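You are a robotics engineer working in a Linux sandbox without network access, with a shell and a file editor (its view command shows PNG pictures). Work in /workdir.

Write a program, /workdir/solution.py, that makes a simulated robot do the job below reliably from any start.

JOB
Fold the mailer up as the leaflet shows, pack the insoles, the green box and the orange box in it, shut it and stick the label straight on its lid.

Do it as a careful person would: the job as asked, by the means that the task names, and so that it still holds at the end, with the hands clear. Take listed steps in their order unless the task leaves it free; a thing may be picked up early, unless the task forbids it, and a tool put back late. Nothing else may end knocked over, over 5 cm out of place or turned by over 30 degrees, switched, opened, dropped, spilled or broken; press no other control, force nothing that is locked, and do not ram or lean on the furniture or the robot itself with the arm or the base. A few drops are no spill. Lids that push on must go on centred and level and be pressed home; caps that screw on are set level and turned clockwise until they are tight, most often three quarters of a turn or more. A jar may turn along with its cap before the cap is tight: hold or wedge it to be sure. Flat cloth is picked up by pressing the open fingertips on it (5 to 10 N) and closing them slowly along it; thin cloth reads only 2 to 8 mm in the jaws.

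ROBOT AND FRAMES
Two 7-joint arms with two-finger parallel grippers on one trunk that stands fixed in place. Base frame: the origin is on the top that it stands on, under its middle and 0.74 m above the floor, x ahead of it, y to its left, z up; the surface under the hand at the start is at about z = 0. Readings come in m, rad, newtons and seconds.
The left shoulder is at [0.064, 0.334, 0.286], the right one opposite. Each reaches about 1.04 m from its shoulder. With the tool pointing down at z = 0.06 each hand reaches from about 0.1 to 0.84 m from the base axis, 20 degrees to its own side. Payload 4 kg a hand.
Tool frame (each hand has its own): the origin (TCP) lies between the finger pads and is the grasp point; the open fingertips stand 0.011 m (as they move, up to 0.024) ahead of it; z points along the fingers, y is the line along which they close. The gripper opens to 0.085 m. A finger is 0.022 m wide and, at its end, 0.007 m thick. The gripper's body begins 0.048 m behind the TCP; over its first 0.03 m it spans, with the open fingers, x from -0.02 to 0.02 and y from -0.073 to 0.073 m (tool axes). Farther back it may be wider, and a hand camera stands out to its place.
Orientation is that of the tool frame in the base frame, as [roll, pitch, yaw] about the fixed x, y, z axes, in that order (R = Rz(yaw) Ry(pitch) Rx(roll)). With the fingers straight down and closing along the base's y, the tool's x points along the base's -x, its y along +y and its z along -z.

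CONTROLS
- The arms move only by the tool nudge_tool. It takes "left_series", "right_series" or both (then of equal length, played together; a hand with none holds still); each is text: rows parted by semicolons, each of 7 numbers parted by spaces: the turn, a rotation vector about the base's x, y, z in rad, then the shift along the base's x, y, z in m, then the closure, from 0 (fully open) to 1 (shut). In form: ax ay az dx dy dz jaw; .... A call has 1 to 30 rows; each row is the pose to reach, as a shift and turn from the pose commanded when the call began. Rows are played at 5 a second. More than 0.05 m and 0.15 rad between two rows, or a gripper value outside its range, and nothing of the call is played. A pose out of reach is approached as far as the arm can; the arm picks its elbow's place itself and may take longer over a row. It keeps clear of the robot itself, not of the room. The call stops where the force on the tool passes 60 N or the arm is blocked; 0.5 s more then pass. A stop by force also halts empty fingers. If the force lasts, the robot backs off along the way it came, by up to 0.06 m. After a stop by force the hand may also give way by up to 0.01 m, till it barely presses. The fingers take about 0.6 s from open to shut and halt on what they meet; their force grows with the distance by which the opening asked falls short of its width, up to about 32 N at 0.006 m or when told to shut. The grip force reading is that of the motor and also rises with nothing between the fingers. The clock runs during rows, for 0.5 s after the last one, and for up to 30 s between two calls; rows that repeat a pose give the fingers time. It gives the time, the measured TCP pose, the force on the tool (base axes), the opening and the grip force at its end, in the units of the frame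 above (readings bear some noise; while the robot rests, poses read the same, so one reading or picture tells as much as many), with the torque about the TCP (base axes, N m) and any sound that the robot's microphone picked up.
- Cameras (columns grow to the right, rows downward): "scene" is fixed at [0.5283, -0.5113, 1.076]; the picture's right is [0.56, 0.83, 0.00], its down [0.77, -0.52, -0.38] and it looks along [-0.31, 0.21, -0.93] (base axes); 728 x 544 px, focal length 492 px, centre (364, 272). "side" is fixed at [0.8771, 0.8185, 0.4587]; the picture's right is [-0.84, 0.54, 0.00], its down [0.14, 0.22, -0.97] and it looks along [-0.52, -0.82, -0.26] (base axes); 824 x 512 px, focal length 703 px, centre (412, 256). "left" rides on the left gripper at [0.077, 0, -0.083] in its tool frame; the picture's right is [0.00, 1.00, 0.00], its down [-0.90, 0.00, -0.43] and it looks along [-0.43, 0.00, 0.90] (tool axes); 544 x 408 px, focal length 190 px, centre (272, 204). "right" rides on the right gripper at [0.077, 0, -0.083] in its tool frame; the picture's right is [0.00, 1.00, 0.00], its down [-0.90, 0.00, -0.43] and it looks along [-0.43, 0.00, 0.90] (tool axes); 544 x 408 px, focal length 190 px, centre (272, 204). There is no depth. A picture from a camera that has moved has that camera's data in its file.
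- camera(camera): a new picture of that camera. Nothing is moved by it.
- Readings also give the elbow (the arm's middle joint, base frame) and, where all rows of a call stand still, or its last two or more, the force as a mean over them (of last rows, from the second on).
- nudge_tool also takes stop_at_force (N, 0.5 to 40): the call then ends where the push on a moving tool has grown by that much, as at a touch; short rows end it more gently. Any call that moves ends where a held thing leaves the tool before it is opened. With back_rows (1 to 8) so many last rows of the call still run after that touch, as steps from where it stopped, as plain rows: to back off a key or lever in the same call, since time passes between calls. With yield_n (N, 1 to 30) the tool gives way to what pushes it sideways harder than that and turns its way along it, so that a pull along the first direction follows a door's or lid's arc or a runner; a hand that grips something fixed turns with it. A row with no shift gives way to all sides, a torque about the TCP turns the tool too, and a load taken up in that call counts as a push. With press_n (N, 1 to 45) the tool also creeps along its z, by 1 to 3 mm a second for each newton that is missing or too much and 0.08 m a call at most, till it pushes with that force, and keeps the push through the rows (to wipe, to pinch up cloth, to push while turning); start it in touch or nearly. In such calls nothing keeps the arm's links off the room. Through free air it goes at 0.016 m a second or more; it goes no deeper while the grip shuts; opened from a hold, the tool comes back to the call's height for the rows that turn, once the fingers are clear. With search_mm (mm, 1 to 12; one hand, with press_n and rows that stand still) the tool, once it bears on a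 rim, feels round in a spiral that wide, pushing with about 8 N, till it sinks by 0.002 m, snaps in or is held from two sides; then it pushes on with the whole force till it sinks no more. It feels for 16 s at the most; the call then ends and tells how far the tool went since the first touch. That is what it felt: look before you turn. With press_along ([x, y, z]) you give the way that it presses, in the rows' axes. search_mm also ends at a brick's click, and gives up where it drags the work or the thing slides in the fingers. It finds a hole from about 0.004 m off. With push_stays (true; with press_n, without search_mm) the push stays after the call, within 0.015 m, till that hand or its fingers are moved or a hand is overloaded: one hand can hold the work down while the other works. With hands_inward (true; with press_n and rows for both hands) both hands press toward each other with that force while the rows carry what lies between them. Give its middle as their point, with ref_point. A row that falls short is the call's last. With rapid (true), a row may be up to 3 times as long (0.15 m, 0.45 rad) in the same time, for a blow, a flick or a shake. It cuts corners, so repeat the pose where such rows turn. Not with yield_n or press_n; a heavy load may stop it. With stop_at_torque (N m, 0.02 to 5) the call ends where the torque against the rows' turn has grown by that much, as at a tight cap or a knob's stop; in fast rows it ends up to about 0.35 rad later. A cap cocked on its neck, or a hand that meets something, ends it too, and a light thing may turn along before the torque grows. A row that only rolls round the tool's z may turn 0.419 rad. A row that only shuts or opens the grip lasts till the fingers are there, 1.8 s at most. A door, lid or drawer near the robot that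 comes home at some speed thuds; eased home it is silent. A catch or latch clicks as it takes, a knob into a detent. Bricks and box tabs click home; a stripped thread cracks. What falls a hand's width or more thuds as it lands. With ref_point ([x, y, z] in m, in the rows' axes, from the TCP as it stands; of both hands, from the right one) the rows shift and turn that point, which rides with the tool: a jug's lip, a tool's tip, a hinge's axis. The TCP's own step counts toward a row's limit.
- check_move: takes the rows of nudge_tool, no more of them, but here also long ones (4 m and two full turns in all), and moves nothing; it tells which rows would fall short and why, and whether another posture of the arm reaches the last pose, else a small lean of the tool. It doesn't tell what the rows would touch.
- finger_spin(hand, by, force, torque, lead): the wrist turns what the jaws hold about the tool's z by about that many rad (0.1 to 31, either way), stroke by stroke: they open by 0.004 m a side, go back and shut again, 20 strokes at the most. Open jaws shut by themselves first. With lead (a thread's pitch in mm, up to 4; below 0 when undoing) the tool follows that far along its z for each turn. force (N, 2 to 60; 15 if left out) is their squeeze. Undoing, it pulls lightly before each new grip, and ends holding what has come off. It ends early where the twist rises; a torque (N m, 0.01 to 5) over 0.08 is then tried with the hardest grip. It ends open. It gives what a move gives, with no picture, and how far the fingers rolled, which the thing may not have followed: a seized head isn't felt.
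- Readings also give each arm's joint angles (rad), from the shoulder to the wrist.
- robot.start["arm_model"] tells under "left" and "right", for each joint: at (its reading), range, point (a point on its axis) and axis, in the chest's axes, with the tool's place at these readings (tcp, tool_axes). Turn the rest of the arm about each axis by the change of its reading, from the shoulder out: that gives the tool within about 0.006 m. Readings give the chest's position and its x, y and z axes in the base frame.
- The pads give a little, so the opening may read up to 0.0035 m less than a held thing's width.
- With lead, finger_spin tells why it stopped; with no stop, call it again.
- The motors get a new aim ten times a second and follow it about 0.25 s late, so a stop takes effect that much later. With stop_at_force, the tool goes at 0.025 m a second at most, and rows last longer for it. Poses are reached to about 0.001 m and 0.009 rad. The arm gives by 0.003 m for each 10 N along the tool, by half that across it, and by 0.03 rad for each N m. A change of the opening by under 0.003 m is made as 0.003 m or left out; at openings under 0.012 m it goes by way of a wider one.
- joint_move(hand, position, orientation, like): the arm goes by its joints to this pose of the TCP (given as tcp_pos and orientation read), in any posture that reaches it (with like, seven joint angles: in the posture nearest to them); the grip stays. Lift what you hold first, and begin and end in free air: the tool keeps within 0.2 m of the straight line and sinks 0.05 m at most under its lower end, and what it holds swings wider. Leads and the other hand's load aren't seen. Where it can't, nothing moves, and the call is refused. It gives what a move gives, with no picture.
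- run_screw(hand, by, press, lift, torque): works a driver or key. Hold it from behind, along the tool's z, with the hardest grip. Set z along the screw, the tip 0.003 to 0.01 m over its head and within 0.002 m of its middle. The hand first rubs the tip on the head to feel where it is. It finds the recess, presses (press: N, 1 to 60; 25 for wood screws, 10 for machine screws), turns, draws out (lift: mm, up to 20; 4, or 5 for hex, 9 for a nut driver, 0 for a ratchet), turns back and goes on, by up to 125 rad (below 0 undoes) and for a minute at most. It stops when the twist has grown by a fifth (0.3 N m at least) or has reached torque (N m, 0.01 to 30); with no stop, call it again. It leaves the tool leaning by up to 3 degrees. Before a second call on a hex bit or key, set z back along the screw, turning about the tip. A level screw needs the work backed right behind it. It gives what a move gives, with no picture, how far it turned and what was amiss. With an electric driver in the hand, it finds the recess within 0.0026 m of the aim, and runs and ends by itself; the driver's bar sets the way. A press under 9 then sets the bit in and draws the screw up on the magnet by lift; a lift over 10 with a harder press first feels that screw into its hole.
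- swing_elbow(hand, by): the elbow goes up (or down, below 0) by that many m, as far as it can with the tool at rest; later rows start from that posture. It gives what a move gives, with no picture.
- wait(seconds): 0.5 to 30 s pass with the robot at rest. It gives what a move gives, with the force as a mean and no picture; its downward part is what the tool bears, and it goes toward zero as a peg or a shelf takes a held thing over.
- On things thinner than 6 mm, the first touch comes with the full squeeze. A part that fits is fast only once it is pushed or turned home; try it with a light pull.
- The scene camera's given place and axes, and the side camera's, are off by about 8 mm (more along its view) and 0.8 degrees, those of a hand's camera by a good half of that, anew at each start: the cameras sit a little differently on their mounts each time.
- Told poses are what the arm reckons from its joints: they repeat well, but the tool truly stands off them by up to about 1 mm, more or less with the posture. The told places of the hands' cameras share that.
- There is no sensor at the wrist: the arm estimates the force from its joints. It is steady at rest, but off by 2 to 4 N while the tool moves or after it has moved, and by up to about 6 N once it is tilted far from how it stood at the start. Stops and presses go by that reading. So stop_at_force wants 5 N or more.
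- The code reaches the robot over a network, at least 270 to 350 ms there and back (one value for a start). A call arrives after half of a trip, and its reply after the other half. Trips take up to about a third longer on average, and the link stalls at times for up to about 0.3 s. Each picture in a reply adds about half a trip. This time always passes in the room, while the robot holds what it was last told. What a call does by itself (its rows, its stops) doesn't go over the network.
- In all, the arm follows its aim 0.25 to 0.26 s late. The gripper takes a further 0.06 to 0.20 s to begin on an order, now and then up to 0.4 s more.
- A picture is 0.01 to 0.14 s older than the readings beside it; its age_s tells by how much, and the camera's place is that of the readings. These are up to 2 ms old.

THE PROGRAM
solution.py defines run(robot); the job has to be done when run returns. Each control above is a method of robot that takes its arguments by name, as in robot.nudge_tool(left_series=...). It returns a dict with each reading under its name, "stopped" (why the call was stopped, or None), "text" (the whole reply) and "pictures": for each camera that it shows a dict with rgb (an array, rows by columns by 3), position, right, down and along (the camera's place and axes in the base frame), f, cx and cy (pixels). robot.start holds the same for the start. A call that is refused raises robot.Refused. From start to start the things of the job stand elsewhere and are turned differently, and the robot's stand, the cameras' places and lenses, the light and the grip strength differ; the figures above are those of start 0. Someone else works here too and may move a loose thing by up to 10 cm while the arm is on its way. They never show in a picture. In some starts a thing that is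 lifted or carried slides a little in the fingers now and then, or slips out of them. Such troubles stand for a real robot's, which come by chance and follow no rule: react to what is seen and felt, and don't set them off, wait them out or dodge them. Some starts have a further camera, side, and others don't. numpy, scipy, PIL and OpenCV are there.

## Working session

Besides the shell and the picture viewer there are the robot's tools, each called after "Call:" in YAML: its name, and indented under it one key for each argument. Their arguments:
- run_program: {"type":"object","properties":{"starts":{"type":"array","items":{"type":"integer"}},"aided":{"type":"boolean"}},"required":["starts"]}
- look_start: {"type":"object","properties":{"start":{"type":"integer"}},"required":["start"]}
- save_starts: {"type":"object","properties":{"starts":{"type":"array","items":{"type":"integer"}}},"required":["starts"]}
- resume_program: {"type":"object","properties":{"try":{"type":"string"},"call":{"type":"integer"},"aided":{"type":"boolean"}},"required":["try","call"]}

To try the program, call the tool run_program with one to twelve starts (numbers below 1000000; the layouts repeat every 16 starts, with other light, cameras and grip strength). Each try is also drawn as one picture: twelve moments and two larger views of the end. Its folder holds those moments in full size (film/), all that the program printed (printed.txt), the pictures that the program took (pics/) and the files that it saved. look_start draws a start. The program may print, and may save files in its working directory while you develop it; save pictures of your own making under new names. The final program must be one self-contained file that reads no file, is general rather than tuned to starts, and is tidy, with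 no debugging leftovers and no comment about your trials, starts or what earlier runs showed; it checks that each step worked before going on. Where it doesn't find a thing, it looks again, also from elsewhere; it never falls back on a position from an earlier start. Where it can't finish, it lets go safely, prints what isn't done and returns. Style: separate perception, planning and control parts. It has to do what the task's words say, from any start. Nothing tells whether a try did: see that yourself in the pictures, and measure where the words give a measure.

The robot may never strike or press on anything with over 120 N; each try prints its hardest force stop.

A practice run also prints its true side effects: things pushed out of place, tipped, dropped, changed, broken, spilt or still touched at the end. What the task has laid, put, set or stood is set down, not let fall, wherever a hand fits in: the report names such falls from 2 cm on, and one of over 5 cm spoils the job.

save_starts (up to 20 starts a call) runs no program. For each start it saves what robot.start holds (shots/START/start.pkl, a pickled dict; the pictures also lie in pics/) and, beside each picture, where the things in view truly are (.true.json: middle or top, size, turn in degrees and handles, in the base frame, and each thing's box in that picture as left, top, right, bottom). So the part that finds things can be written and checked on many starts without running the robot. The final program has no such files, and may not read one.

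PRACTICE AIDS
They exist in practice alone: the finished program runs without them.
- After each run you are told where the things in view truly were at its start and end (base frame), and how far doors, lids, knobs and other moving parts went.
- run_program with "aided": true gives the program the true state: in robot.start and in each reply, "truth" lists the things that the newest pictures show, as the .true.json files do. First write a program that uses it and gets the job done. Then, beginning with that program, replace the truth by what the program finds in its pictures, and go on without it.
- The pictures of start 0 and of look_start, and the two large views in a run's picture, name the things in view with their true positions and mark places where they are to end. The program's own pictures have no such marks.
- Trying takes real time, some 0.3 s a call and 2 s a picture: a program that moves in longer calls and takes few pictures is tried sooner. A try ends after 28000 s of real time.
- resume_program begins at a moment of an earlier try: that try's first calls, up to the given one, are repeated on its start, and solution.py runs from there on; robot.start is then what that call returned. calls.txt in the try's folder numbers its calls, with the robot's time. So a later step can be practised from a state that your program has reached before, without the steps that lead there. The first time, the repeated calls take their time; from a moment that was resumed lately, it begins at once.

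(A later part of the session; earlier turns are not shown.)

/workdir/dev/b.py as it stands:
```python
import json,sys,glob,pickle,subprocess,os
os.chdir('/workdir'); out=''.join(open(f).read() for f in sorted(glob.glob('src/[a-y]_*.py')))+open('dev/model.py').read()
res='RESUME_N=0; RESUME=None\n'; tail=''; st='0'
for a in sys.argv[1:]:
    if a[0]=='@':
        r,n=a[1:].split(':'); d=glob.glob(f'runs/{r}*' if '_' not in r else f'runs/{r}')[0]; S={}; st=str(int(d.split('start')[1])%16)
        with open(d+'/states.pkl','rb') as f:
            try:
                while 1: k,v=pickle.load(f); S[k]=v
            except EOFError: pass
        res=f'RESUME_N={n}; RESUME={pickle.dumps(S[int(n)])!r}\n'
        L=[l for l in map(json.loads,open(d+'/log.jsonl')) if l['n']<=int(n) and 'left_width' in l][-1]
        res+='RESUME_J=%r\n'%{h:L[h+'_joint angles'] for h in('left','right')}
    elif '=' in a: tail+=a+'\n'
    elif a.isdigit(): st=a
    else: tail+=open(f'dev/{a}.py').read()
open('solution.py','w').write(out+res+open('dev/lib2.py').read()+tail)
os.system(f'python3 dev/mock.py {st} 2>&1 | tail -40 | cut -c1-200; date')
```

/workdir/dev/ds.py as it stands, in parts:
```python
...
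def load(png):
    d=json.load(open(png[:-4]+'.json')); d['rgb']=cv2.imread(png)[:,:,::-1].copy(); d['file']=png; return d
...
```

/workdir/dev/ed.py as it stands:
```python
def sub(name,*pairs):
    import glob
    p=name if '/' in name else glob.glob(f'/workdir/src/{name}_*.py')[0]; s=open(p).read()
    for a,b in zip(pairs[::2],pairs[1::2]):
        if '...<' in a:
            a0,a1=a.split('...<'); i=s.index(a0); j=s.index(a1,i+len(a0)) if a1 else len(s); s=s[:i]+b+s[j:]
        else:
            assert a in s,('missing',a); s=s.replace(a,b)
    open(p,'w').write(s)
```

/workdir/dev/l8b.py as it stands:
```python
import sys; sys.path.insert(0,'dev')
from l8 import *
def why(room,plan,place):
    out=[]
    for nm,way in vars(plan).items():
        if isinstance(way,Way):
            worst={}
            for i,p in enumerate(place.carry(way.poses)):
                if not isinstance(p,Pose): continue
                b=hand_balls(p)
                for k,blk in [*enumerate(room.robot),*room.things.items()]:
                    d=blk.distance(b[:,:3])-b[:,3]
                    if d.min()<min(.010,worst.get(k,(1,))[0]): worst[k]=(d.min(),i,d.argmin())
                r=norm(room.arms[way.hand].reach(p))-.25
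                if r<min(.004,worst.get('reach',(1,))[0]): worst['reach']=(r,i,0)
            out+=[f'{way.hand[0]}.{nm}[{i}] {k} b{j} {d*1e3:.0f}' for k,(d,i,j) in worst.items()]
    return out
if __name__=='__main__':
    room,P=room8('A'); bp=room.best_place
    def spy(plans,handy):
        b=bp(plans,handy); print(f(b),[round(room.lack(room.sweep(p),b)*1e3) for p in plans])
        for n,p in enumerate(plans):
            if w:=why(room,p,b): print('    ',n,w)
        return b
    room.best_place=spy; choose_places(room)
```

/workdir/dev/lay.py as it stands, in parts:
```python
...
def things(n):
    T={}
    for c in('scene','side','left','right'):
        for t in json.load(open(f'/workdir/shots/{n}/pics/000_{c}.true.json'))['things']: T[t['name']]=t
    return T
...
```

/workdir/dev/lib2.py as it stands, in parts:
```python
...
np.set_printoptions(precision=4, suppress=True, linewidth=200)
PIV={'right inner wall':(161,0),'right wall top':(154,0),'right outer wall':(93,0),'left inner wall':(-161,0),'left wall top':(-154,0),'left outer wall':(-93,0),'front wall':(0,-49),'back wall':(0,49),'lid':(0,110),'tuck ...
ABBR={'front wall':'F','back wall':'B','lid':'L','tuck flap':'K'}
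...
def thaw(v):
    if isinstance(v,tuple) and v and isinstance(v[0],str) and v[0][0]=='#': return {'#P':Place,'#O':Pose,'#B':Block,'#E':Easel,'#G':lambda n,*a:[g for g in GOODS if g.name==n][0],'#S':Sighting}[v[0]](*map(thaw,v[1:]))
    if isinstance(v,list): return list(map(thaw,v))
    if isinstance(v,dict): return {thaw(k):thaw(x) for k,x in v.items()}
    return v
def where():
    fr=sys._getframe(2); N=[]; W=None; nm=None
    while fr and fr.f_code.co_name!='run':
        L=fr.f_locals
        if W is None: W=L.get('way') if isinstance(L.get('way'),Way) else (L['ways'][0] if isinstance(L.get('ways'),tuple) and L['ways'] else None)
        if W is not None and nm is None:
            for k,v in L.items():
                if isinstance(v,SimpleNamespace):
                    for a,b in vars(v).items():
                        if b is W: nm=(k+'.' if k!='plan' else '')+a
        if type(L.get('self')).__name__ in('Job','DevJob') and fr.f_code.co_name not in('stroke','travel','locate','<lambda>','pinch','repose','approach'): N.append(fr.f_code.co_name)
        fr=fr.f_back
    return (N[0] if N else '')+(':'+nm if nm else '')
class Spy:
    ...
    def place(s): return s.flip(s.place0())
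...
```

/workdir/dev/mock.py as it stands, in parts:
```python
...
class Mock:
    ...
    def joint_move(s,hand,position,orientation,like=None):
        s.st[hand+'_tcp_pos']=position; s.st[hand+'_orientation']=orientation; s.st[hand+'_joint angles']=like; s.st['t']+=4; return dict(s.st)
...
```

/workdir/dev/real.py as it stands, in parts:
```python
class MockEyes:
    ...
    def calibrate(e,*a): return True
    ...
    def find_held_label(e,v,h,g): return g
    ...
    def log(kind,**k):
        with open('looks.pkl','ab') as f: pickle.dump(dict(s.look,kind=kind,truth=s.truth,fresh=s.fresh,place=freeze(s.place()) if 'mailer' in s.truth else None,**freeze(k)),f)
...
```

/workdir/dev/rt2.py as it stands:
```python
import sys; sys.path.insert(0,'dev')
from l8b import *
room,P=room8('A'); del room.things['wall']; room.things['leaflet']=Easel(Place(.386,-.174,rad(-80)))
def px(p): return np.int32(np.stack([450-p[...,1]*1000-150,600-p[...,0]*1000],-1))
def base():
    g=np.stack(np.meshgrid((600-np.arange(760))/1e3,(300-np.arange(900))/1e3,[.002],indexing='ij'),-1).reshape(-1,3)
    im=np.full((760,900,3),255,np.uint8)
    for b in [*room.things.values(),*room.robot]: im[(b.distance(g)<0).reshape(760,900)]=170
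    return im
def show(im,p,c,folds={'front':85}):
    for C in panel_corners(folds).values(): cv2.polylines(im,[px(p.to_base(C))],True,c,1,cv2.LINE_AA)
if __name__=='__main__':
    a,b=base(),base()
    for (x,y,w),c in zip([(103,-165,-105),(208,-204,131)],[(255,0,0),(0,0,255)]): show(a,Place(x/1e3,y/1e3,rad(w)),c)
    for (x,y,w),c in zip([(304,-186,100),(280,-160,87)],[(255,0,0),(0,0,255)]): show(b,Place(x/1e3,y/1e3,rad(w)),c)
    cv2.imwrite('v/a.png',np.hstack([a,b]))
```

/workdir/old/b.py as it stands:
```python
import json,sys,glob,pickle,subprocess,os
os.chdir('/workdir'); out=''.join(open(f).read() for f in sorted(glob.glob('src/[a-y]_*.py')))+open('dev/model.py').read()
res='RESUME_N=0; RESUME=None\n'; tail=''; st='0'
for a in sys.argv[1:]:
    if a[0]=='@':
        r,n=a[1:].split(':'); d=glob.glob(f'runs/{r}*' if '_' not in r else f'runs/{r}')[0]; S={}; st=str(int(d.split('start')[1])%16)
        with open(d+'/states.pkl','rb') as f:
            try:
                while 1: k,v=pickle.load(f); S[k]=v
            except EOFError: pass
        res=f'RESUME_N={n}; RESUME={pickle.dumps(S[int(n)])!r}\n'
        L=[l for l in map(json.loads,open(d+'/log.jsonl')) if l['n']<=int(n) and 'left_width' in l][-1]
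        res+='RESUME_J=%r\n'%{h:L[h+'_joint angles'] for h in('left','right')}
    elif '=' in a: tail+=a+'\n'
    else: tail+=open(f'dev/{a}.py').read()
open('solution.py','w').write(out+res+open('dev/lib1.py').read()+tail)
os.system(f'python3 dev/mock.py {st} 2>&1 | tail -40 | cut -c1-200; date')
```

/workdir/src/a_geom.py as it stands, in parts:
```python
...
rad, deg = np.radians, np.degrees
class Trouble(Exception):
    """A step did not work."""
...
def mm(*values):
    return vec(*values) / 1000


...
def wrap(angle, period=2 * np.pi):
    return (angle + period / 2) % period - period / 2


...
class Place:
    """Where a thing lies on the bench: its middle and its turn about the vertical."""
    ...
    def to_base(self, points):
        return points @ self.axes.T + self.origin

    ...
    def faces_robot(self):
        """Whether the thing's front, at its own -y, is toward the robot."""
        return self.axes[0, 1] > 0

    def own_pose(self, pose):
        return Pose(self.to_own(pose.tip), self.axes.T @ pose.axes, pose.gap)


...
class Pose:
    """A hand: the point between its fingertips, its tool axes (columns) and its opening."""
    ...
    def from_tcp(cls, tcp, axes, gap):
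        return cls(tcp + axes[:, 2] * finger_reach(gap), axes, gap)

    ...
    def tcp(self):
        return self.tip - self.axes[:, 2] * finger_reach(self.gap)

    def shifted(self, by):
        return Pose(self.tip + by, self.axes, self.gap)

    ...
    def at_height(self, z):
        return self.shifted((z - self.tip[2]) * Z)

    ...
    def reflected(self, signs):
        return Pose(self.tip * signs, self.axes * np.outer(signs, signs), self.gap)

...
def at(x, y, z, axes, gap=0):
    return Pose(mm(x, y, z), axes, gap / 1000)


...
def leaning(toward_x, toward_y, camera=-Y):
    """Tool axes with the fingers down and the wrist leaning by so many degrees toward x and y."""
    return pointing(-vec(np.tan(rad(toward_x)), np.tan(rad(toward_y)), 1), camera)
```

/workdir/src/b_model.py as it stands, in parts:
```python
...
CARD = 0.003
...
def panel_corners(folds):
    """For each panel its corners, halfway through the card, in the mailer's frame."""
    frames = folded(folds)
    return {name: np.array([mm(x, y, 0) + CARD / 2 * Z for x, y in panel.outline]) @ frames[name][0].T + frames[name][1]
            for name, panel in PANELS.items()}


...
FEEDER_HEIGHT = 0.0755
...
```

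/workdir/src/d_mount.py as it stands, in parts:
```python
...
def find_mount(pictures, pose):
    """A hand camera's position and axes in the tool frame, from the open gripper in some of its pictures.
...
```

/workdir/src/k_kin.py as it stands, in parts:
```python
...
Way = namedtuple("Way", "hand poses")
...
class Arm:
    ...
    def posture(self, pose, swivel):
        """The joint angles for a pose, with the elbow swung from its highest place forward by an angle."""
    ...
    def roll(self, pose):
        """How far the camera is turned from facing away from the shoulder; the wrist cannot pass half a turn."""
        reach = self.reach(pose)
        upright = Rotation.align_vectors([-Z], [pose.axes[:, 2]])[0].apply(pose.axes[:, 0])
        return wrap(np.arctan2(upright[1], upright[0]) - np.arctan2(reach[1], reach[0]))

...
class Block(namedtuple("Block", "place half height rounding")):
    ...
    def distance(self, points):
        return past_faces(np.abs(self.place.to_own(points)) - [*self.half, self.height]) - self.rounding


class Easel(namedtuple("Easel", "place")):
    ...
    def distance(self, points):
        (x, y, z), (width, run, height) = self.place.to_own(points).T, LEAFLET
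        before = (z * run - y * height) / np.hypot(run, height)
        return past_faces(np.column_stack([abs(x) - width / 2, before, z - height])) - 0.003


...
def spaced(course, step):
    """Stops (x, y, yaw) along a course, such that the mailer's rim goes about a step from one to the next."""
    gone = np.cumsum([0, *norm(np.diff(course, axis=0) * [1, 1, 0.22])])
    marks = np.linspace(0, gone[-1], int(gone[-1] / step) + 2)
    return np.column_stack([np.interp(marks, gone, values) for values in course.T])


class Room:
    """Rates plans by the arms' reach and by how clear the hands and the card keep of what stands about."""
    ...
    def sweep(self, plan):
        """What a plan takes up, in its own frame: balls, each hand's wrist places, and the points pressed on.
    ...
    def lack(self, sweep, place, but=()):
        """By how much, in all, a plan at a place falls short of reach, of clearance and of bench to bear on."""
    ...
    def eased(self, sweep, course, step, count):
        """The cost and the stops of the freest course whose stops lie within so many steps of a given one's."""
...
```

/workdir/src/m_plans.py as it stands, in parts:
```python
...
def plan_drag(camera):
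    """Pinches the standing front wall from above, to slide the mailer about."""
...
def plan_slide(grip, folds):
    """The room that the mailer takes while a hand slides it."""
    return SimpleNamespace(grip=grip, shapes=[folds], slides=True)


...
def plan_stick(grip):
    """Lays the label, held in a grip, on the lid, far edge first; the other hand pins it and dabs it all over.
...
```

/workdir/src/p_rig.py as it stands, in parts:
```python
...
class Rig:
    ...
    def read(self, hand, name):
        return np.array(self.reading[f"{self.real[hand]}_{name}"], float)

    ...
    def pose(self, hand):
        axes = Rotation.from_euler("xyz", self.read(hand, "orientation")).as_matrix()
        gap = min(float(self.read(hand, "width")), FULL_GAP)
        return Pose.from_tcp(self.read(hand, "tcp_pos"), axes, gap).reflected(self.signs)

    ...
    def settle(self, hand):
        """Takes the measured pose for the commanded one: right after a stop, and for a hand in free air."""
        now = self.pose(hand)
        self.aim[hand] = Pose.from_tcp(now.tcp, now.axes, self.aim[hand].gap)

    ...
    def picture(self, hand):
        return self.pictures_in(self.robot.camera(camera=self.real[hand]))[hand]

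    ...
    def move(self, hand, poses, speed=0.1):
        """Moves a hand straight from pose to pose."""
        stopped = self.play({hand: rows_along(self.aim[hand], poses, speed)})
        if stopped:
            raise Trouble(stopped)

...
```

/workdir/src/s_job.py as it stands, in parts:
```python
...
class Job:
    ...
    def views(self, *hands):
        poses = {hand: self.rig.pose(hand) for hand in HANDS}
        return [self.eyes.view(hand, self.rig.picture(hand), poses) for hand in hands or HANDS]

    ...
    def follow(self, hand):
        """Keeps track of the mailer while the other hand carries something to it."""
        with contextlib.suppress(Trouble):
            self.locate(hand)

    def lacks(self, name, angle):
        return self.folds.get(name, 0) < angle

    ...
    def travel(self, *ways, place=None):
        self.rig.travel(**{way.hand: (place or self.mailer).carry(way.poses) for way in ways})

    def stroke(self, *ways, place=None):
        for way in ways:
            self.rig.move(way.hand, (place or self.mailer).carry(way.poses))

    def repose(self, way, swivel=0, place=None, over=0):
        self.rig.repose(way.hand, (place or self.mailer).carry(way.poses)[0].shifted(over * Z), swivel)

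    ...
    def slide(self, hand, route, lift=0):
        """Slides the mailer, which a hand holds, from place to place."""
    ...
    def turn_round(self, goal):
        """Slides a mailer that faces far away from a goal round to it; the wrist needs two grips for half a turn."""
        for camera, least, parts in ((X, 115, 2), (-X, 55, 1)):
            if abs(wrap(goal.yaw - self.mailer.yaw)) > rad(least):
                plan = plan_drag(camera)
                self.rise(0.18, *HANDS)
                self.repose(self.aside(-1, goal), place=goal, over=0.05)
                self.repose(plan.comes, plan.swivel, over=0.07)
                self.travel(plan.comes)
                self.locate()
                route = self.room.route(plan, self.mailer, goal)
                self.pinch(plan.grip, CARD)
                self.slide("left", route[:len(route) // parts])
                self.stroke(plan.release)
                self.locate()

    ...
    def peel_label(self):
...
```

View /workdir/v/a.png

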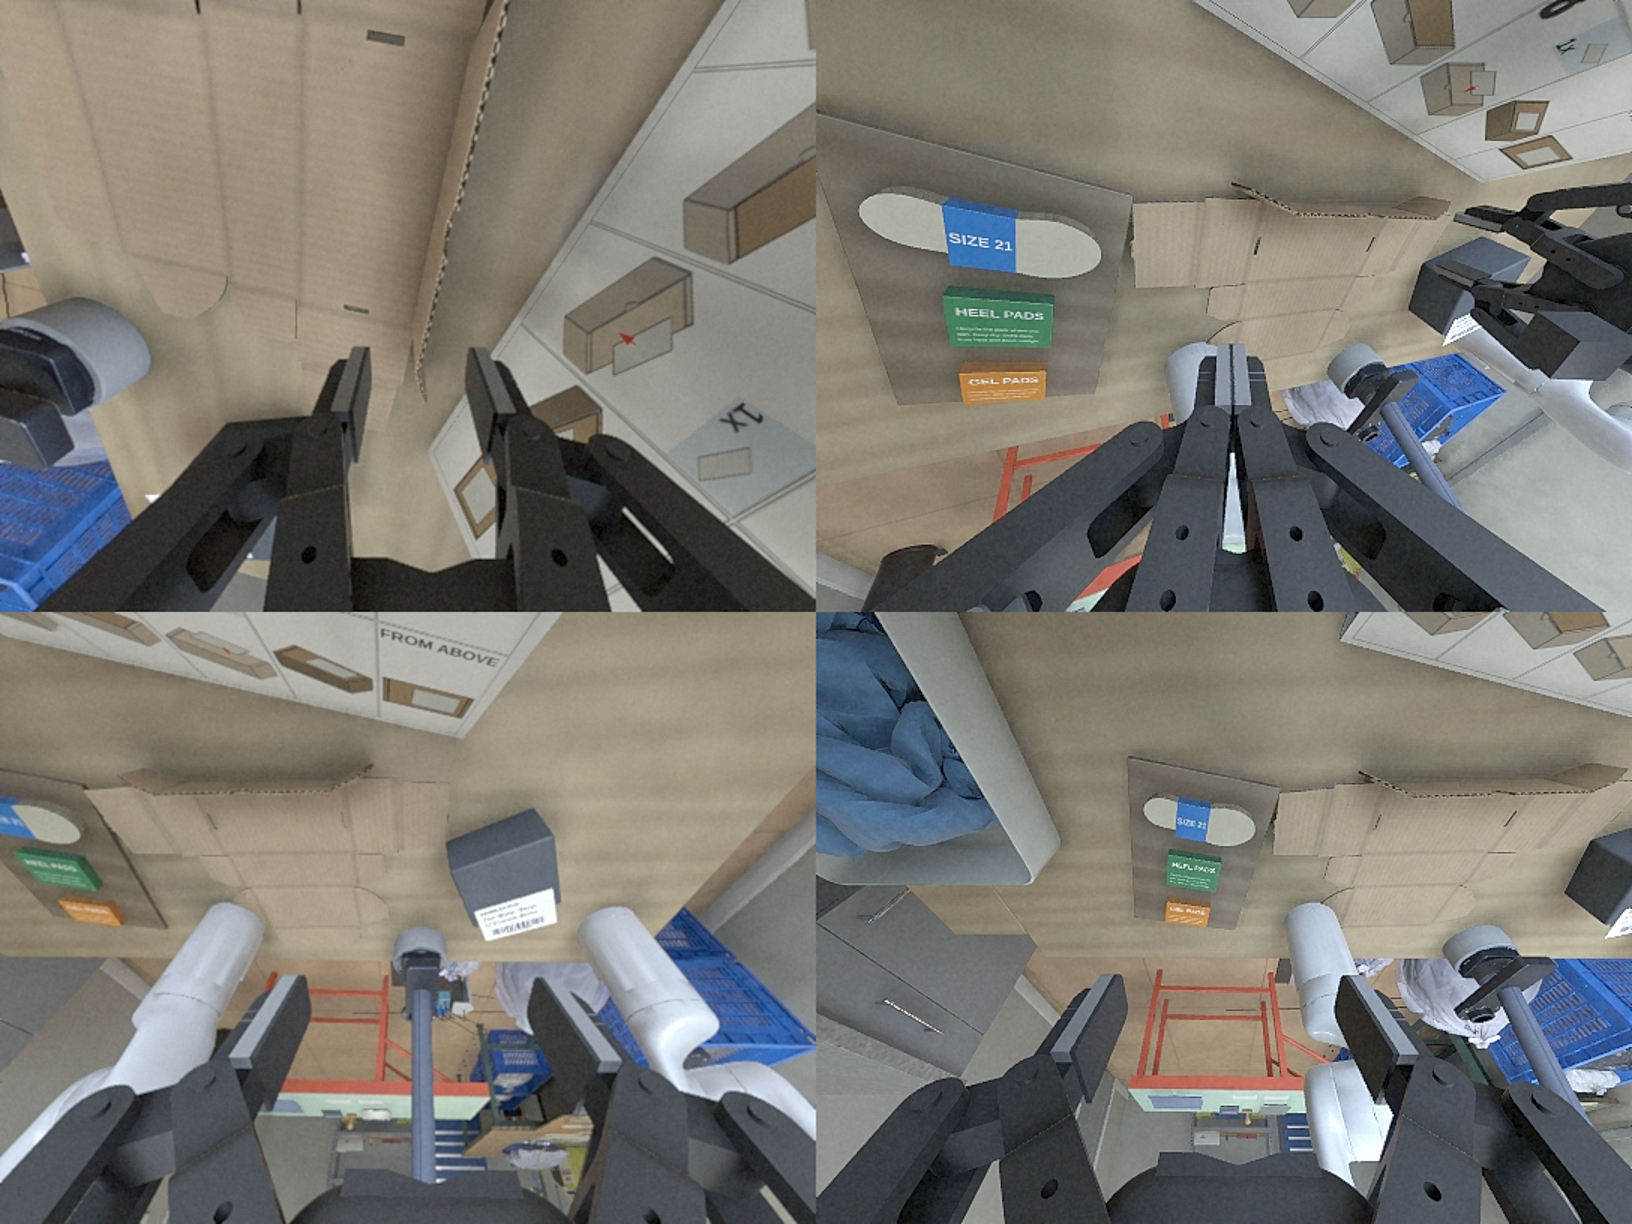

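```bash
cd /workdir && cat > /tmp/e.py <<'E'
from ed import sub
sub('k','''        lacks = [self.lack(sweep, Place(*stop)) for stop in spaced(courses[0], 0.005)]...<    def eased''','''        lacks = [max(self.lack(sweep, Place(*stop)), self.MARGIN / 2) for stop in spaced(courses[0], 0.004)]
        if np.all(lacks < np.linspace(lacks[0], lacks[-1], len(lacks)) + 0.002):
            return [Place(*stop) for stop in spaced(courses[0], 0.018)]
        _, course = min((self.eased(sweep, course, 0.012, 11) for course in courses), key=lambda option: option[0])
        _, course = self.eased(sweep, course, 0.004, 4)
        return [Place(*stop) for stop in spaced(course, 0.009)]

''','[2000 * step * self.lack(sweep, Place(*each[-1])) ** 2 for each in courses]','[step * (self.lack(sweep, Place(*each[-1])) / self.MARGIN) ** 6 for each in courses]')
E
PYTHONPATH=dev python3 /tmp/e.py; cat > dev/rt3.py <<'E'
import sys; sys.path.insert(0,'dev')
from rt2 import *
true=room
exec(open('dev/lib2.py').read().split('def where')[0])
def state(run,n):
    with open(f'runs/{run}/states.pkl','rb') as f_:
        while 1:
            k,v=pickle.load(f_)
            if k==n: return thaw(v['job'])
C=np.vstack([np.linspace(c,np.roll(c,1,0),30).reshape(-1,3) for c in panel_corners({'front':85,('front ear',1):-20,('front ear',-1):-20}).values()])
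for run,n in(('078_start104',50),('078_start790008',50),('078_start104',73)):
    S=state(run,n); R=Room(true.arms); vars(R).update(S['room']); t=time.time(); M=S['job']['mailer']; plan=plan_drag(-X)
    route=R.route(plan,M,S['job']['places']['back']); sw=R.sweep(plan); out=[]
    for a,b in itertools.pairwise(route):
        d=min((blk.distance(Place(*(a.origin+u*(b.origin-a.origin))[:2],a.yaw+u*wrap(b.yaw-a.yaw)).to_base(C)).min(),k) for u in(.25,.5,.75,1) for k,blk in true.things.items())
        if d[0]<.009: out.append(f(b).replace(' ','')+':%s%.0f/%.0f'%(d[1][0],d[0]*1e3,R.lack(sw,b)*1e3))
    print('%.0fs'%(time.time()-t),len(route),' '.join(out))
E
python3 dev/rt3.py
```

```text
14s 55 309,-195,100:i7/12 312,-189,99:i7/15 308,-182,98:i4/16 303,-179,97:f4/13 302,-177,95:f5/10 297,-179,94:f7/8 298,-175,92:l5/6 293,-174,90:l6/5 285,-175,89:l7/5
13s 54 302,-208,107:l9/0 310,-192,100:i9/13 310,-184,99:f7/16 307,-177,98:f3/15 302,-179,96:f3/12 298,-179,95:f4/10 297,-176,93:f6/7 292,-176,92:f8/5 286,-176,90:f9/4 264,-174,84:f9/5 247,-172,79:f8/6 244,-176,78:f9/4
0s 4 264,-186,88:f-4/15 274,-177,89:f-2/7 284,-168,89:f3/4
```

```bash
cd /workdir && cat > /tmp/e.py <<'E'
from ed import sub
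sub('k','np.all(lacks < np.linspace(lacks[0], lacks[-1], len(lacks)) + 0.002)','max(lacks) < min(max(lacks[0], lacks[-1]) + 0.002, self.MARGIN)')
sub('s','''    def slide(self...<    # ---- the walls''','''    def slide(self, hand, goal, lift=0, share=1):
        """Slides the mailer, which a hand holds, to a goal or a share of the way there."""
        grip = self.mailer.own_pose(self.rig.aim[hand])
        route = self.room.route(plan_slide(Way(hand, [grip]), self.folds), self.mailer, goal)
        route = route[:int(share * len(route))]
        self.rig.move(hand, [place.carry([grip.shifted(lift * Z)])[0] for place in route] + route[-1].carry([grip]))
        self.mailer = route[-1]
        if self.rig.read(hand, "width") < 0.4 * CARD:
            raise Trouble("the mailer slipped from the fingers")

    def carry(self, hand, stage, lift=0):
        if self.places[stage].distance(self.mailer) > 0.008:
            self.slide(hand, self.places[stage], lift)

''','''                route = self.room.route(plan, self.mailer, goal)
''','','self.slide("left", route[:len(route) // parts])','self.slide("left", goal, share=share)','least, parts in ((X, 115, 2), (-X, 55, 1))','least, share in ((X, 115, 0.45), (-X, 55, 1))')
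sub('dev/rt3.py','plan=plan_drag(-X)',"plan=plan_slide(Way('left',[M.own_pose(S['aim']['left'])]),S['job']['folds'])")
E
PYTHONPATH=dev python3 /tmp/e.py; python3 dev/rt3.py
```

```text
13s 55 309,-195,100:i7/12 312,-189,99:i7/15 308,-182,98:i4/16 303,-179,97:f4/13 302,-177,95:f5/10 297,-179,94:f7/8 298,-175,92:l5/6 293,-174,90:l6/5 285,-175,89:l7/5
13s 55 310,-192,100:i9/13 310,-184,99:f7/16 307,-177,98:f3/15 302,-179,96:f3/12 298,-179,95:f4/10 297,-176,93:f6/7 291,-176,92:f8/5 286,-176,90:f9/4 264,-174,84:f9/5 247,-172,79:f8/6 244,-176,78:f9/4
3s 10 260,-189,88:i-4/19 266,-183,88:f-3/12 272,-177,88:f-0/7 278,-175,88:f3/2 279,-175,88:f8/1 279,-172,88:f7/3 283,-173,88:f7/4 283,-174,89:f9/2 284,-168,89:f6/4
```

```bash
cd /workdir && cat > /tmp/e.py <<'E'
from ed import sub
sub('m','''while a hand slides it."""
    return SimpleNamespace(grip=grip, shapes=[folds], slides=True)''','''while a hand slides it; flaps that are bent outward give way."""
    return SimpleNamespace(grip=grip, shapes=[{name: max(angle, 0) for name, angle in folds.items()}], slides=True)''')
sub('k','mm(60, 70.5), FEEDER_HEIGHT, 0)','mm(60, 70.5), FEEDER_HEIGHT - 0.002, 0.002)')
E
PYTHONPATH=dev python3 /tmp/e.py; python3 dev/rt3.py; python3 dev/b.py real @078_start104:43 FROM=1 TRIES=2
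```

```text
13s 55 309,-195,100:i7/12 312,-189,99:i7/15 308,-182,98:i4/16 303,-179,97:f2/13 302,-177,95:f3/10 297,-179,94:f5/8 298,-175,92:l5/6 293,-174,90:l6/5 285,-175,89:l7/5 280,-174,87:f8/5 276,-173,86:f9/5 269,-176,85:f8/5 264,-174,83:f8/5 260,-169,82:f8/6 254,-169,80:f8/6 249,-172,79:f8/5 247,-179,79:f8/3
13s 54 302,-208,107:l9/0 310,-192,100:f8/13 310,-184,99:f5/16 307,-177,98:f1/15 302,-179,96:f1/12 298,-179,95:f2/10 297,-176,93:f4/7 292,-176,92:f6/5 286,-176,90:f7/4 282,-175,88:f7/4 277,-174,87:f8/5 271,-174,85:f8/6 264,-174,84:f7/5 259,-175,82:f7/5 255,-172,80:f8/6 247,-172,79:f6/6 244,-176,78:f7/4
3s 10 260,-189,88:f-6/19 266,-183,88:f-5/12 272,-177,88:f-2/7 278,-175,88:f1/2 279,-175,88:f6/1 279,-172,88:f5/3 283,-173,88:f5/4 283,-174,89:f7/2 284,-168,89:f4/4
  ROUTE 133,-155,163 249,-178,79 55 ends  / l10 straight l10 f-21 eased l9 f5 i3
1:78 NEAR mailer leaflet left hold:hold 0.007 row 4 5 pt 270 299
  ROUTE 277,-180,86 291,-310,127 36 ends i8 / l10 i7 straight l10 f11 i-24 eased l7 f6 i3
POLE right crease:relax 0.032
POLE right roll_wall:roll.comes 0.035
2:139 NEAR mailer leaflet left crease:relax 0.006 row 6 7 pt 290 299
NEAR mailer leaflet left crease:bend 0.001 row 2 13 pt 276 299
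3:194 4:211 5:228 6:245 NEAR mailer leaflet left crease:bend 0.008 row 11 17 pt 290 299
NEAR mailer leaflet left crease:relax -0.002 row 4 6 pt 289 299
7:271 8:287 9:303 NEAR mailer leaflet right stick_label:release -0.001 row 14 16 pt 298 299
10:325 11:327 dict_values(['249,-178,79', '277,-180,86', '291,-310,127', '291,-310,127', '255,-120,103', '255,-120,102', '279,-183,88', '255,-160,109', '252,-158,107', '242,-254,90', '219,-156,113', '
[327] t573 M(133,155,17) F83 Ef+-20 Ef--21
mock ok, t 573
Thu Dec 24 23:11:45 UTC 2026
```

```bash
cd /workdir && cat > /tmp/q.py <<'E'
exec(open('dev/rt3.py').read().split('for run,n')[0])
S=state('078_start104',50); R=Room(true.arms); vars(R).update(S['room']); M=S['job']['mailer']; plan=plan_slide(Way('left',[M.own_pose(S['aim']['left'])]),S['job']['folds']); B=R.sweep(plan)[0]
for x,y,w in((312,-189,99),(318,-189,100),(324,-192,102),(308,-184,98)):
    p=Place(x/1e3,y/1e3,rad(w)); print(x,y,w,[(k[0],round((d:=b.distance(p.to_base(B[:,:3]))-B[:,3]).min()*1e3),np.int32(B[d.argmin()]*1e3).tolist()) for k,b in R.things.items() if k[0] in 'lfi'])
E
python3 /tmp/q.py
```

```text
312 -189 99 [('l', 0, [40, -110, 119, 26]), ('f', 9, [220, 44, 1, 2]), ('i', 5, [-216, 44, 1, 2])]
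318 -189 100 [('l', -5, [40, -110, 119, 26]), ('f', 12, [220, 44, 1, 2]), ('i', 14, [-216, 44, 1, 2])]
324 -192 102 [('l', -8, [40, -110, 119, 26]), ('f', 14, [220, 44, 1, 2]), ('i', 27, [-208, 44, 1, 2])]
308 -184 98 [('l', 2, [40, -110, 119, 26]), ('f', 6, [220, 44, 1, 2]), ('i', 0, [-220, 44, 1, 2])]
```

```bash
cd /workdir && cat > /tmp/e.py <<'E'
from ed import sub
sub('m','''        release=Way("left", [grip, grip, grip, 0.2, grip.at_height(0.11)]),
''','''        straighten=Way("left", [at(40, -49.5, 38.5, leaning(0, 1, camera))]),
        release=Way("left", [grip, grip, grip, 0.2, grip.at_height(0.11)]),
''','''while a hand slides it; flaps that are bent outward give way."""
    return SimpleNamespace(grip=grip, shapes=[{name: max(angle, 0) for name, angle in folds.items()}], slides=True)''','''while a hand slides it."""
    return SimpleNamespace(grip=grip, shapes=[folds], slides=True)''')
sub('s','''                self.slide("left", goal, share=share)''','''                self.stroke(plan.straighten)
                self.slide("left", goal, share=share)''')
E
PYTHONPATH=dev python3 /tmp/e.py; python3 dev/b.py real @078_start104:43 FROM=1 TRIES=2 | head -5; sed -n 38,46p runs/078_start104/calls.txt | cut -c1-80
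```

```text
  ROUTE 133,-155,163 249,-178,79 55 ends  / l10 straight l10 f-21 eased l7 f9 i9
1:79 NEAR mailer leaflet left hold:hold 0.007 row 4 5 pt 270 299
  ROUTE 277,-180,86 291,-310,127 37 ends i8 / l7 i7 straight l7 f11 i-24 eased l5 f6 i3
POLE right crease:relax 0.032
POLE right roll_wall:roll.comes 0.035
38 148.4 s camera
39 181.5 s nudge_tool
40 187.6 s nudge_tool
41 189.5 s nudge_tool
42 189.9 s camera
43 190.5 s camera
44 192.2 s nudge_tool
45 193.3 s joint_move
46 202.8 s joint_movedate: write error: Broken pipe
```

Call:
resume_program:
  try: "078_start104"
  call: 43
  aided: true

```text
start 104: the program ran to its end; ended at 961 s after 317 calls; force stops 0; side effects: order label is still touched; picture: runs/079_start104/film.png
truly, at the start (base frame, m): mailer middle [0.103, 0.165, 0.002], turned -75.0 degrees; insoles middle [0.259, 0.509, 0.017], turned -102.0 degrees; mailer inside top [0.107, 0.166, 0.003], turned -75.0 degrees; green box middle [0.18, 0.526, 0.017], turned -102.0 degrees; orange box middle [0.097, 0.544, 0.017], turned -102.0 degrees; label middle [0.152, -0.126, 0.075], turned -65.0 degrees; mailer leaflet middle [0.482, 0.157, 0.133], turned -100.0 degrees; mailer right lid wing middle [0.282, 0.105, 0.002], turned to 0.0 degrees (shut 90.0, open 0.0); label feeder middle [0.197, -0.105, 0.038], turned -65.0 degrees; mailer right back ear middle [0.207, 0.078, 0.002], turned to 0.0 degrees (shut 90.0, open 0.0); mailer right inner wall middle [0.153, -0.019, 0.002], turned to -0.0 degrees (shut 90.0, open 0.0); mailer tuck flap middle [0.327, 0.225, 0.002], turned to -0.0 degrees (shut 90.0, open 0.0); mailer right wall top middle [0.144, 0.013, 0.002], turned to -0.0 degrees (shut 90.0, open 0.0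); mailer lid middle [0.255, 0.206, 0.002], turned to -0.0 degrees (shut 90.0, open 0.0); mailer right outer wall middle [0.135, 0.045, 0.002], turned to -0.0 degrees (shut 90.0, open 0.0); mailer back wall middle [0.18, 0.186, 0.002], turned to -0.0 degrees (shut 90.0, open 0.0)
truly, at the end (base frame, m): mailer middle [0.22, 0.152, 0.002], turned 68.0 degrees; insoles middle [0.22, 0.151, 0.011], turned -109.0 degrees; green box middle [0.22, 0.15, 0.027], turned 68.0 degrees; orange box middle [0.22, 0.152, 0.043], turned 67.0 degrees; label middle [0.327, -0.527, 0.232], turned 39.0 degrees; mailer left wall top middle [0.185, 0.069, 0.063], turned to 84.3 degrees (shut 90.0, open 0.0); mailer left front ear middle [0.211, 0.058, 0.031], turned to 89.4 degrees (shut 90.0, open 0.0); label feeder middle [0.197, -0.105, 0.038], turned -65.0 degrees; mailer left lid wing middle [0.188, 0.078, 0.039], turned to 92.0 degrees (shut 90.0, open 0.0); mailer leaflet middle [0.482, 0.157, 0.133], turned -100.0 degrees; mailer front wall middle [0.265, 0.133, 0.032], turned to 89.2 degrees (shut 90.0, open 0.0); mailer lid middle [0.219, 0.152, 0.061], turned to 90.8 degrees (shut 90.0, open 0.0); mailer tuck flap middle [0.263, 0.135, 0.032], turned to 88.8 degrees (shut 90.0, open 0.0); mailer left inner wall middle [0.187, 0.072, 0.034], turned to 95.0 degrees (shut 90.0, open 0.0); mailer left outer wall middle [0.184, 0.066, 0.032], turned to 89.6 degrees (shut 90.0, open 0.0); mailer left back ear middle [0.16, 0.079, 0.03], turned to 89.4 degrees (shut 90.0, open 0.0)
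truly, parts that move: mailer right lid wing turns from 90 (shut) to 0 (open) degrees: 0 at the start, -21.7 to 158.2 on the way, 90.9 at the end; mailer right back ear turns from 90 (shut) to 0 (open) degrees: 0 at the start, -29.4 to 160.1 on the way, 89.8 at the end; mailer right inner wall turns from 90 (shut) to 0 (open) degrees: -0 at the start, -0 to 115.8 on the way, 95.9 at the end; mailer tuck flap turns from 90 (shut) to 0 (open) degrees: -0 at the start, -0 to 136.4 on the way, 88.8 at the end; mailer right wall top turns from 90 (shut) to 0 (open) degrees: -0 at the start, -0.9 to 98.6 on the way, 83.4 at the end; mailer lid turns from 90 (shut) to 0 (open) degrees: -0 at the start, -48.8 to 91.5 on the way, 90.8 at the end; mailer right outer wall turns from 90 (shut) to 0 (open) degrees: -0 at the start, -0 to 90.5 on the way, 89.6 at the end; mailer back wall turns from 90 (shut) to 0 (open) degrees: -0 at the start, -0 to 148.8 on the way, 91.2 at the end
  ROUTE 133,-155,163 249,-178,79 55 ends  / l10 straight l10 f-21 eased l7 f9 i9
1:81   ROUTE 279,-181,86 291,-310,127 36 ends i7 / l7 i7 straight l7 i-24 eased l5 f6 i4
  LOOK 118 present 0.38:30 0.37:29 err -0.9,1.0,-0.1
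  LOOK 125 present 0.44:35 0.41:34 err -0.2,-0.5,-0.0
2:144 3:200 4:217 5:234 6:251 7:278 8:294   LOOK 312 shut:looks 0.60:37 0.67:34 0.52:27 0.43:25 0.44:28 err 0.3,-0.1,0.1 L84/91
9:312   REFUSED 324 stick_label:comes it found no way there; nothing moved
While trying to stick the label on: it found no way there; nothing moved
  LOOK 354 take_station 0.55:48 err -2.8,0.2,0.2
While trying to stick the label on: not found: label
GAVE UP
dict_values(['249,-178,79', '277,-180,86', '291,-310,127', '291,-310,127', '255,-120,103', '255,-120,102', '279,-183,88', '255,-160,109', '252,-158,107', '242,-254,90', '219,-156,113', '386,-174,-80'])
[360] t961 M(220,152,68) F89 B91 L91 K89 Ef+90 Eb+90 O+90 T+83 I+96 W+91 Ef-89 Eb-89 O-90 T-84 I-95 W-92
minsup 0.38 maxerr [2.8 1.8 0.7]
```

```bash
cd /workdir && python3 - <<'E'
import json
for l in map(json.loads,open('runs/079_start104/log.jsonl')):
    if 312<=l['n']<=324 and 'left_width' in l: print(l['n'],l['call'][:5],l['tag'],l['right_tcp_pos'],l['right_joint angles'],l['left_tcp_pos'])
E
JV=right python3 dev/mock.py 8 2>&1 | tail -14 | cut -c1-150; python3 -c "
import pickle;print(pickle.load(open('/workdir/shots/8/start.pkl','rb'))['arm_model']['right']['range'])"
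```

```text
313 nudge peel_label [0.2526, 0.0118, 0.2111] [0.538, 0.387, -0.695, 1.812, 0.281, 1.04, -0.175] [0.2805, 0.2943, 0.1388]
314 joint peel_label:ready [0.1185, -0.1084, 0.171] [1.641, -0.045, -0.002, 2.466, 0.405, 0.667, -1.503] [0.2806, 0.2943, 0.1389]
316 joint peel_label:comes [0.0456, -0.1, 0.1866] [2.428, 0.73, -0.08, 2.087, 0.625, 1.48, 1.728] [0.2806, 0.2943, 0.1389]
317 nudge peel_label:comes [0.046, -0.0994, 0.1365] [2.443, 0.864, -0.063, 2.087, 0.644, 1.372, 1.653] [0.2806, 0.2942, 0.1388]
319 nudge peel_label:grip [0.0915, -0.1011, 0.0911] [2.395, 0.984, -0.016, 2.175, 0.742, 1.19, 1.552] [0.2806, 0.2942, 0.1389]
320 nudge peel_label:peel [0.1064, -0.1329, 0.1901] [2.552, 0.511, 0.017, 2.445, 0.721, 1.182, 1.304] [0.2806, 0.2942, 0.1389]
321 nudge stick_label:other_looks [0.1063, -0.1327, 0.1899] [2.552, 0.511, 0.017, 2.445, 0.721, 1.18, 1.302] [0.2168, 0.2313, 0.1405]
323 nudge rise [0.1066, -0.133, 0.2621] [2.52, 0.267, -0.021, 2.37, 0.67, 1.433, 1.506] [0.217, 0.2314, 0.1406]
crease:bend [ 0.83  0.76 -0.53  1.67  0.48  0.84 -0.4 ]
crease:relax [ 0.79  0.66 -0.59  1.6   0.41  1.01 -0.34]
9:304 peel_label [ 0.55  0.39 -0.69  1.8   0.28  1.05 -0.17]
peel_label:comes [2.49 0.86 0.01 2.09 0.62 1.34 1.69]
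peel_label:grip [2.44 0.99 0.05 2.18 0.72 1.14 1.59]
peel_label:peel [2.62 0.51 0.11 2.45 0.71 1.15 1.34]
rise [2.62 0.27 0.11 2.37 0.67 1.41 1.54]
stick_label:comes [ 0.46  0.91 -0.07  2.07 -1.39  1.16  1.71]
stick_label:lay [ 0.45  1.01 -0.06  2.03 -1.4   1.15  1.79]
stick_label:release [ 0.29  0.89  0.04  2.04 -1.17  1.29  1.71]
NEAR mailer leaflet right stick_label:release -0.001 row 14 16 pt 298 299
10:326 11:328 dict_values(['249,-178,79', '277,-180,86', '291,-310,127', '291,-310,127', '255,-120,103', '255,-120,102', '279,-183,88', '255,-160,109'
[328] t575 M(133,155,17) F83 Ef+-20 Ef--21
mock ok, t 575
[[-3.05433, 3.05433], [-2.19911, 2.19911], [-3.05433, 3.05433], [0.03491, 2.53073], [-3.05433, 3.05433], [-2.04204, 2.04204], [-3.05433, 3.05433]]
```

```bash
cd /workdir && cat > /tmp/e.py <<'E'
from ed import sub
sub('p','''into its plain posture."""...<    def let_go''','''into its plain posture; failing that, straight."""
        real = pose.reflected(self.signs)
        try:
            self.reading = self.robot.joint_move(
                hand=self.real[hand], position=real.tcp.tolist(), like=self.posture(hand, pose, swivel).tolist(),
                orientation=Rotation.from_matrix(real.axes).as_euler("xyz").tolist())
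        except self.robot.Refused:
            self.travel(**{hand: [Pose.from_tcp(pose.tcp, pose.axes, self.aim[hand].gap)]})
        self.settle(hand)
        if self.reading["stopped"]:
            raise Trouble(self.reading["stopped"])

''')
sub('s','''        return self.eyes.calibrate(hand, self.rig.picture(hand), self.rig.pose(hand))''','''        return hand in self.eyes.mounts or self.eyes.calibrate(hand, self.rig.picture(hand), self.rig.pose(hand))''',
'self.peeled = False','self.label_grip = None','self.label if self.peeled else','self.label if self.label_grip else',
'''        return plan.held

    def stick_label(self):...<        self.stroke(plan.lay''','''        self.label_grip = plan.held
        if label.faces_robot():
            self.repose(plan.ready, place=label, over=0.08)

    def stick_label(self):
        if not self.label_grip:
            self.peel_label()
        plan = plan_stick(self.label_grip)
        self.travel(plan.other_looks)
        self.follow("right")
        if self.label.faces_robot():
            self.repose(plan.comes, over=0.1)
        self.travel(plan.comes, plan.other_looks)
        self.label_grip = self.eyes.find_held_label(self.views("right"), self.rig.pose("left"), self.label_grip)
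        if not self.label_grip:
            raise Trouble("the label is not between the fingers")
        plan = plan_stick(self.label_grip)
''')
sub('h','''        self.mounts[hand] = find_mount(self.open_pictures[hand], pose) or self.mounts.get(hand)
        return self.mounts[hand] is not None
''','''        if mount := find_mount(self.open_pictures[hand], pose):
            self.mounts[hand] = mount
        return hand in self.mounts
''')
E
PYTHONPATH=dev python3 /tmp/e.py; python3 dev/b.py real @079_start104:312 FROM=10 TRIES=2 ; head -3 runs/079_start104/calls.txt; sed -n 268,271p runs/079_start104/calls.txt; sed -n 311,314p runs/079_start104/calls.txt
```

```text
NEAR mailer leaflet right stick_label:release -0.002 row 14 16 pt 298 299
10:334 11:336 dict_values(['249,-178,79', '277,-180,86', '291,-310,127', '291,-310,127', '255,-120,103', '255,-120,102', '279,-183,88', '255,-160,109', '252,-158,107', '242,-254,90', '219,-156,113', '
[336] t62 M(220,152,68) F89 B89 L91 K89 Ef+90 Eb+90 O+90 T+83 I+96 W+91 Ef-89 Eb-89 O-90 T-84 I-95 W-92
mock ok, t 62
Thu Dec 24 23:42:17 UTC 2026
1 6.5 s joint_move
2 7.5 s nudge_tool
3 8.0 s camera
268 760.8 s camera
269 761.3 s camera
270 767.9 s nudge_tool
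271 771.8 s wait
311 869.2 s nudge_tool
312 869.6 s camera
313 873.6 s nudge_tool
314 878.4 s joint_move
```

Call:
resume_program:
  try: "079_start104"
  call: 312
  aided: true

```text
start 104: the program ran to its end; ended at 949 s after 26 calls; force stops 0; side effects: none; picture: runs/080_start104/film.png
truly, at the start (base frame, m): mailer middle [0.103, 0.165, 0.002], turned -75.0 degrees; insoles middle [0.259, 0.509, 0.017], turned -102.0 degrees; mailer inside top [0.107, 0.166, 0.003], turned -75.0 degrees; green box middle [0.18, 0.526, 0.017], turned -102.0 degrees; orange box middle [0.097, 0.544, 0.017], turned -102.0 degrees; label middle [0.152, -0.126, 0.075], turned -65.0 degrees; mailer leaflet middle [0.482, 0.157, 0.133], turned -100.0 degrees; mailer right lid wing middle [0.282, 0.105, 0.002], turned to 0.0 degrees (shut 90.0, open 0.0); label feeder middle [0.197, -0.105, 0.038], turned -65.0 degrees; mailer right back ear middle [0.207, 0.078, 0.002], turned to 0.0 degrees (shut 90.0, open 0.0); mailer right inner wall middle [0.153, -0.019, 0.002], turned to -0.0 degrees (shut 90.0, open 0.0); mailer tuck flap middle [0.327, 0.225, 0.002], turned to -0.0 degrees (shut 90.0, open 0.0); mailer right wall top middle [0.144, 0.013, 0.002], turned to -0.0 degrees (shut 90.0, open 0.0); mailer lid middle [0.255, 0.206, 0.002], turned to -0.0 degrees (shut 90.0, open 0.0); mailer right outer wall middle [0.135, 0.045, 0.002], turned to -0.0 degrees (shut 90.0, open 0.0); mailer back wall middle [0.18, 0.186, 0.002], turned to -0.0 degrees (shut 90.0, open 0.0)
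truly, at the end (base frame, m): mailer middle [0.22, 0.152, 0.002], turned 68.0 degrees; insoles middle [0.221, 0.151, 0.011], turned -109.0 degrees; green box middle [0.221, 0.15, 0.027], turned 68.0 degrees; orange box middle [0.22, 0.152, 0.043], turned 68.0 degrees; label middle [0.221, 0.154, 0.062], turned 69.0 degrees; mailer right wall top middle [0.254, 0.236, 0.063], turned to 83.3 degrees (shut 90.0, open 0.0); mailer right outer wall middle [0.255, 0.239, 0.032], turned to 89.6 degrees (shut 90.0, open 0.0); mailer left wall top middle [0.186, 0.068, 0.063], turned to 84.2 degrees (shut 90.0, open 0.0); mailer right lid wing middle [0.249, 0.228, 0.038], turned to 90.9 degrees (shut 90.0, open 0.0); mailer right inner wall middle [0.252, 0.232, 0.034], turned to 95.9 degrees (shut 90.0, open 0.0); mailer right front ear middle [0.28, 0.225, 0.031], turned to 89.4 degrees (shut 90.0, open 0.0); mailer right back ear middle [0.229, 0.246, 0.03], turned to 89.4 degrees (shut 90.0, open 0.0); mailer left lid wing middle [0.188, 0.077, 0.038], turned to 92.0 degrees (shut 90.0, open 0.0); mailer left outer wall middle [0.185, 0.065, 0.032], turned to 89.6 degrees (shut 90.0, open 0.0); mailer left inner wall middle [0.188, 0.072, 0.034], turned to 95.1 degrees (shut 90.0, open 0.0); mailer front wall middle [0.266, 0.134, 0.032], turned to 89.2 degrees (shut 90.0, open 0.0)
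truly, parts that move: mailer right lid wing turns from 90 (shut) to 0 (open) degrees: 0 at the start, -21.7 to 158.2 on the way, 90.9 at the end; mailer right back ear turns from 90 (shut) to 0 (open) degrees: 0 at the start, -29.4 to 160.1 on the way, 89.4 at the end; mailer right inner wall turns from 90 (shut) to 0 (open) degrees: -0 at the start, -0 to 115.8 on the way, 95.9 at the end; mailer tuck flap turns from 90 (shut) to 0 (open) degrees: -0 at the start, -0 to 136.4 on the way, 88.1 at the end; mailer right wall top turns from 90 (shut) to 0 (open) degrees: -0 at the start, -0.9 to 98.6 on the way, 83.3 at the end; mailer lid turns from 90 (shut) to 0 (open) degrees: -0 at the start, -48.8 to 91.5 on the way, 91.5 at the end; mailer right outer wall turns from 90 (shut) to 0 (open) degrees: -0 at the start, -0 to 90.5 on the way, 89.6 at the end; mailer back wall turns from 90 (shut) to 0 (open) degrees: -0 at the start, -0 to 148.8 on the way, 91.2 at the end
  REFUSED 321 peel_label:ready it found no way there; nothing moved
  REFUSED 325 stick_label:comes it found no way there; nothing moved
  held -0.6,-1.3,-1.7  stuck -0.8,-1.5,-1.4
10:336 11:338 dict_values(['249,-178,79', '277,-180,86', '291,-310,127', '291,-310,127', '255,-120,103', '255,-120,102', '279,-183,88', '255,-160,109', '252,-158,107', '242,-254,90', '219,-156,113', '386,-174,-80'])
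[338] t948 M(220,152,68) F89 B91 L92 K88 Ef+89 Eb+89 O+90 T+83 I+96 W+91 Ef-89 Eb-89 O-90 T-84 I-95 W-92
minsup 0.56 maxerr [2.2 1.  0.4]
```

```bash
cd /workdir && python3 - <<'E'
import json
for l in map(json.loads,open('runs/080_start104/log.jsonl')):
    if 320<=l['n']<=332 and 'left_width' in l: print(l['n'],l['t'],l['tag'],l['right_joint angles'],l['right_force'])
E
```

```text
320 898.1 peel_label:peel [2.548, 0.508, 0.014, 2.45, 0.723, 1.18, 1.306] [0.1, 0.8, 1.1]
322 905.3 peel_label:ready [2.159, -0.248, 0.393, 2.283, 0.403, 1.066, -1.536] [-1.0, 1.3, 0.5]
323 908.6 stick_label:other_looks [2.159, -0.246, 0.393, 2.283, 0.405, 1.066, -1.534] [-1.1, 1.5, 0.5]
326 912.6 stick_label:comes [2.655, -1.475, 1.384, 2.133, 0.585, 0.71, -0.349] [-1.7, -1.9, -0.4]
327 915.4 stick_label:comes [2.82, -1.674, 1.709, 2.086, 0.84, 0.501, -0.258] [-0.7, -1.6, -0.8]
329 919.0 stick_label:lay [2.833, -1.737, 1.745, 2.016, 0.852, 0.569, -0.183] [-0.5, 0.2, -1.5]
330 921.7 stick_label:pin [2.831, -1.737, 1.745, 2.016, 0.852, 0.567, -0.183] [0.0, 0.3, -1.5]
331 926.5 stick_label:release [2.618, -1.717, 1.607, 2.023, 0.733, 0.822, -0.122] [-1.2, -1.1, -1.8]
332 933.4 stick_label:dab [2.618, -1.717, 1.609, 2.023, 0.733, 0.82, -0.122] [-1.1, -1.2, -1.7]
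```

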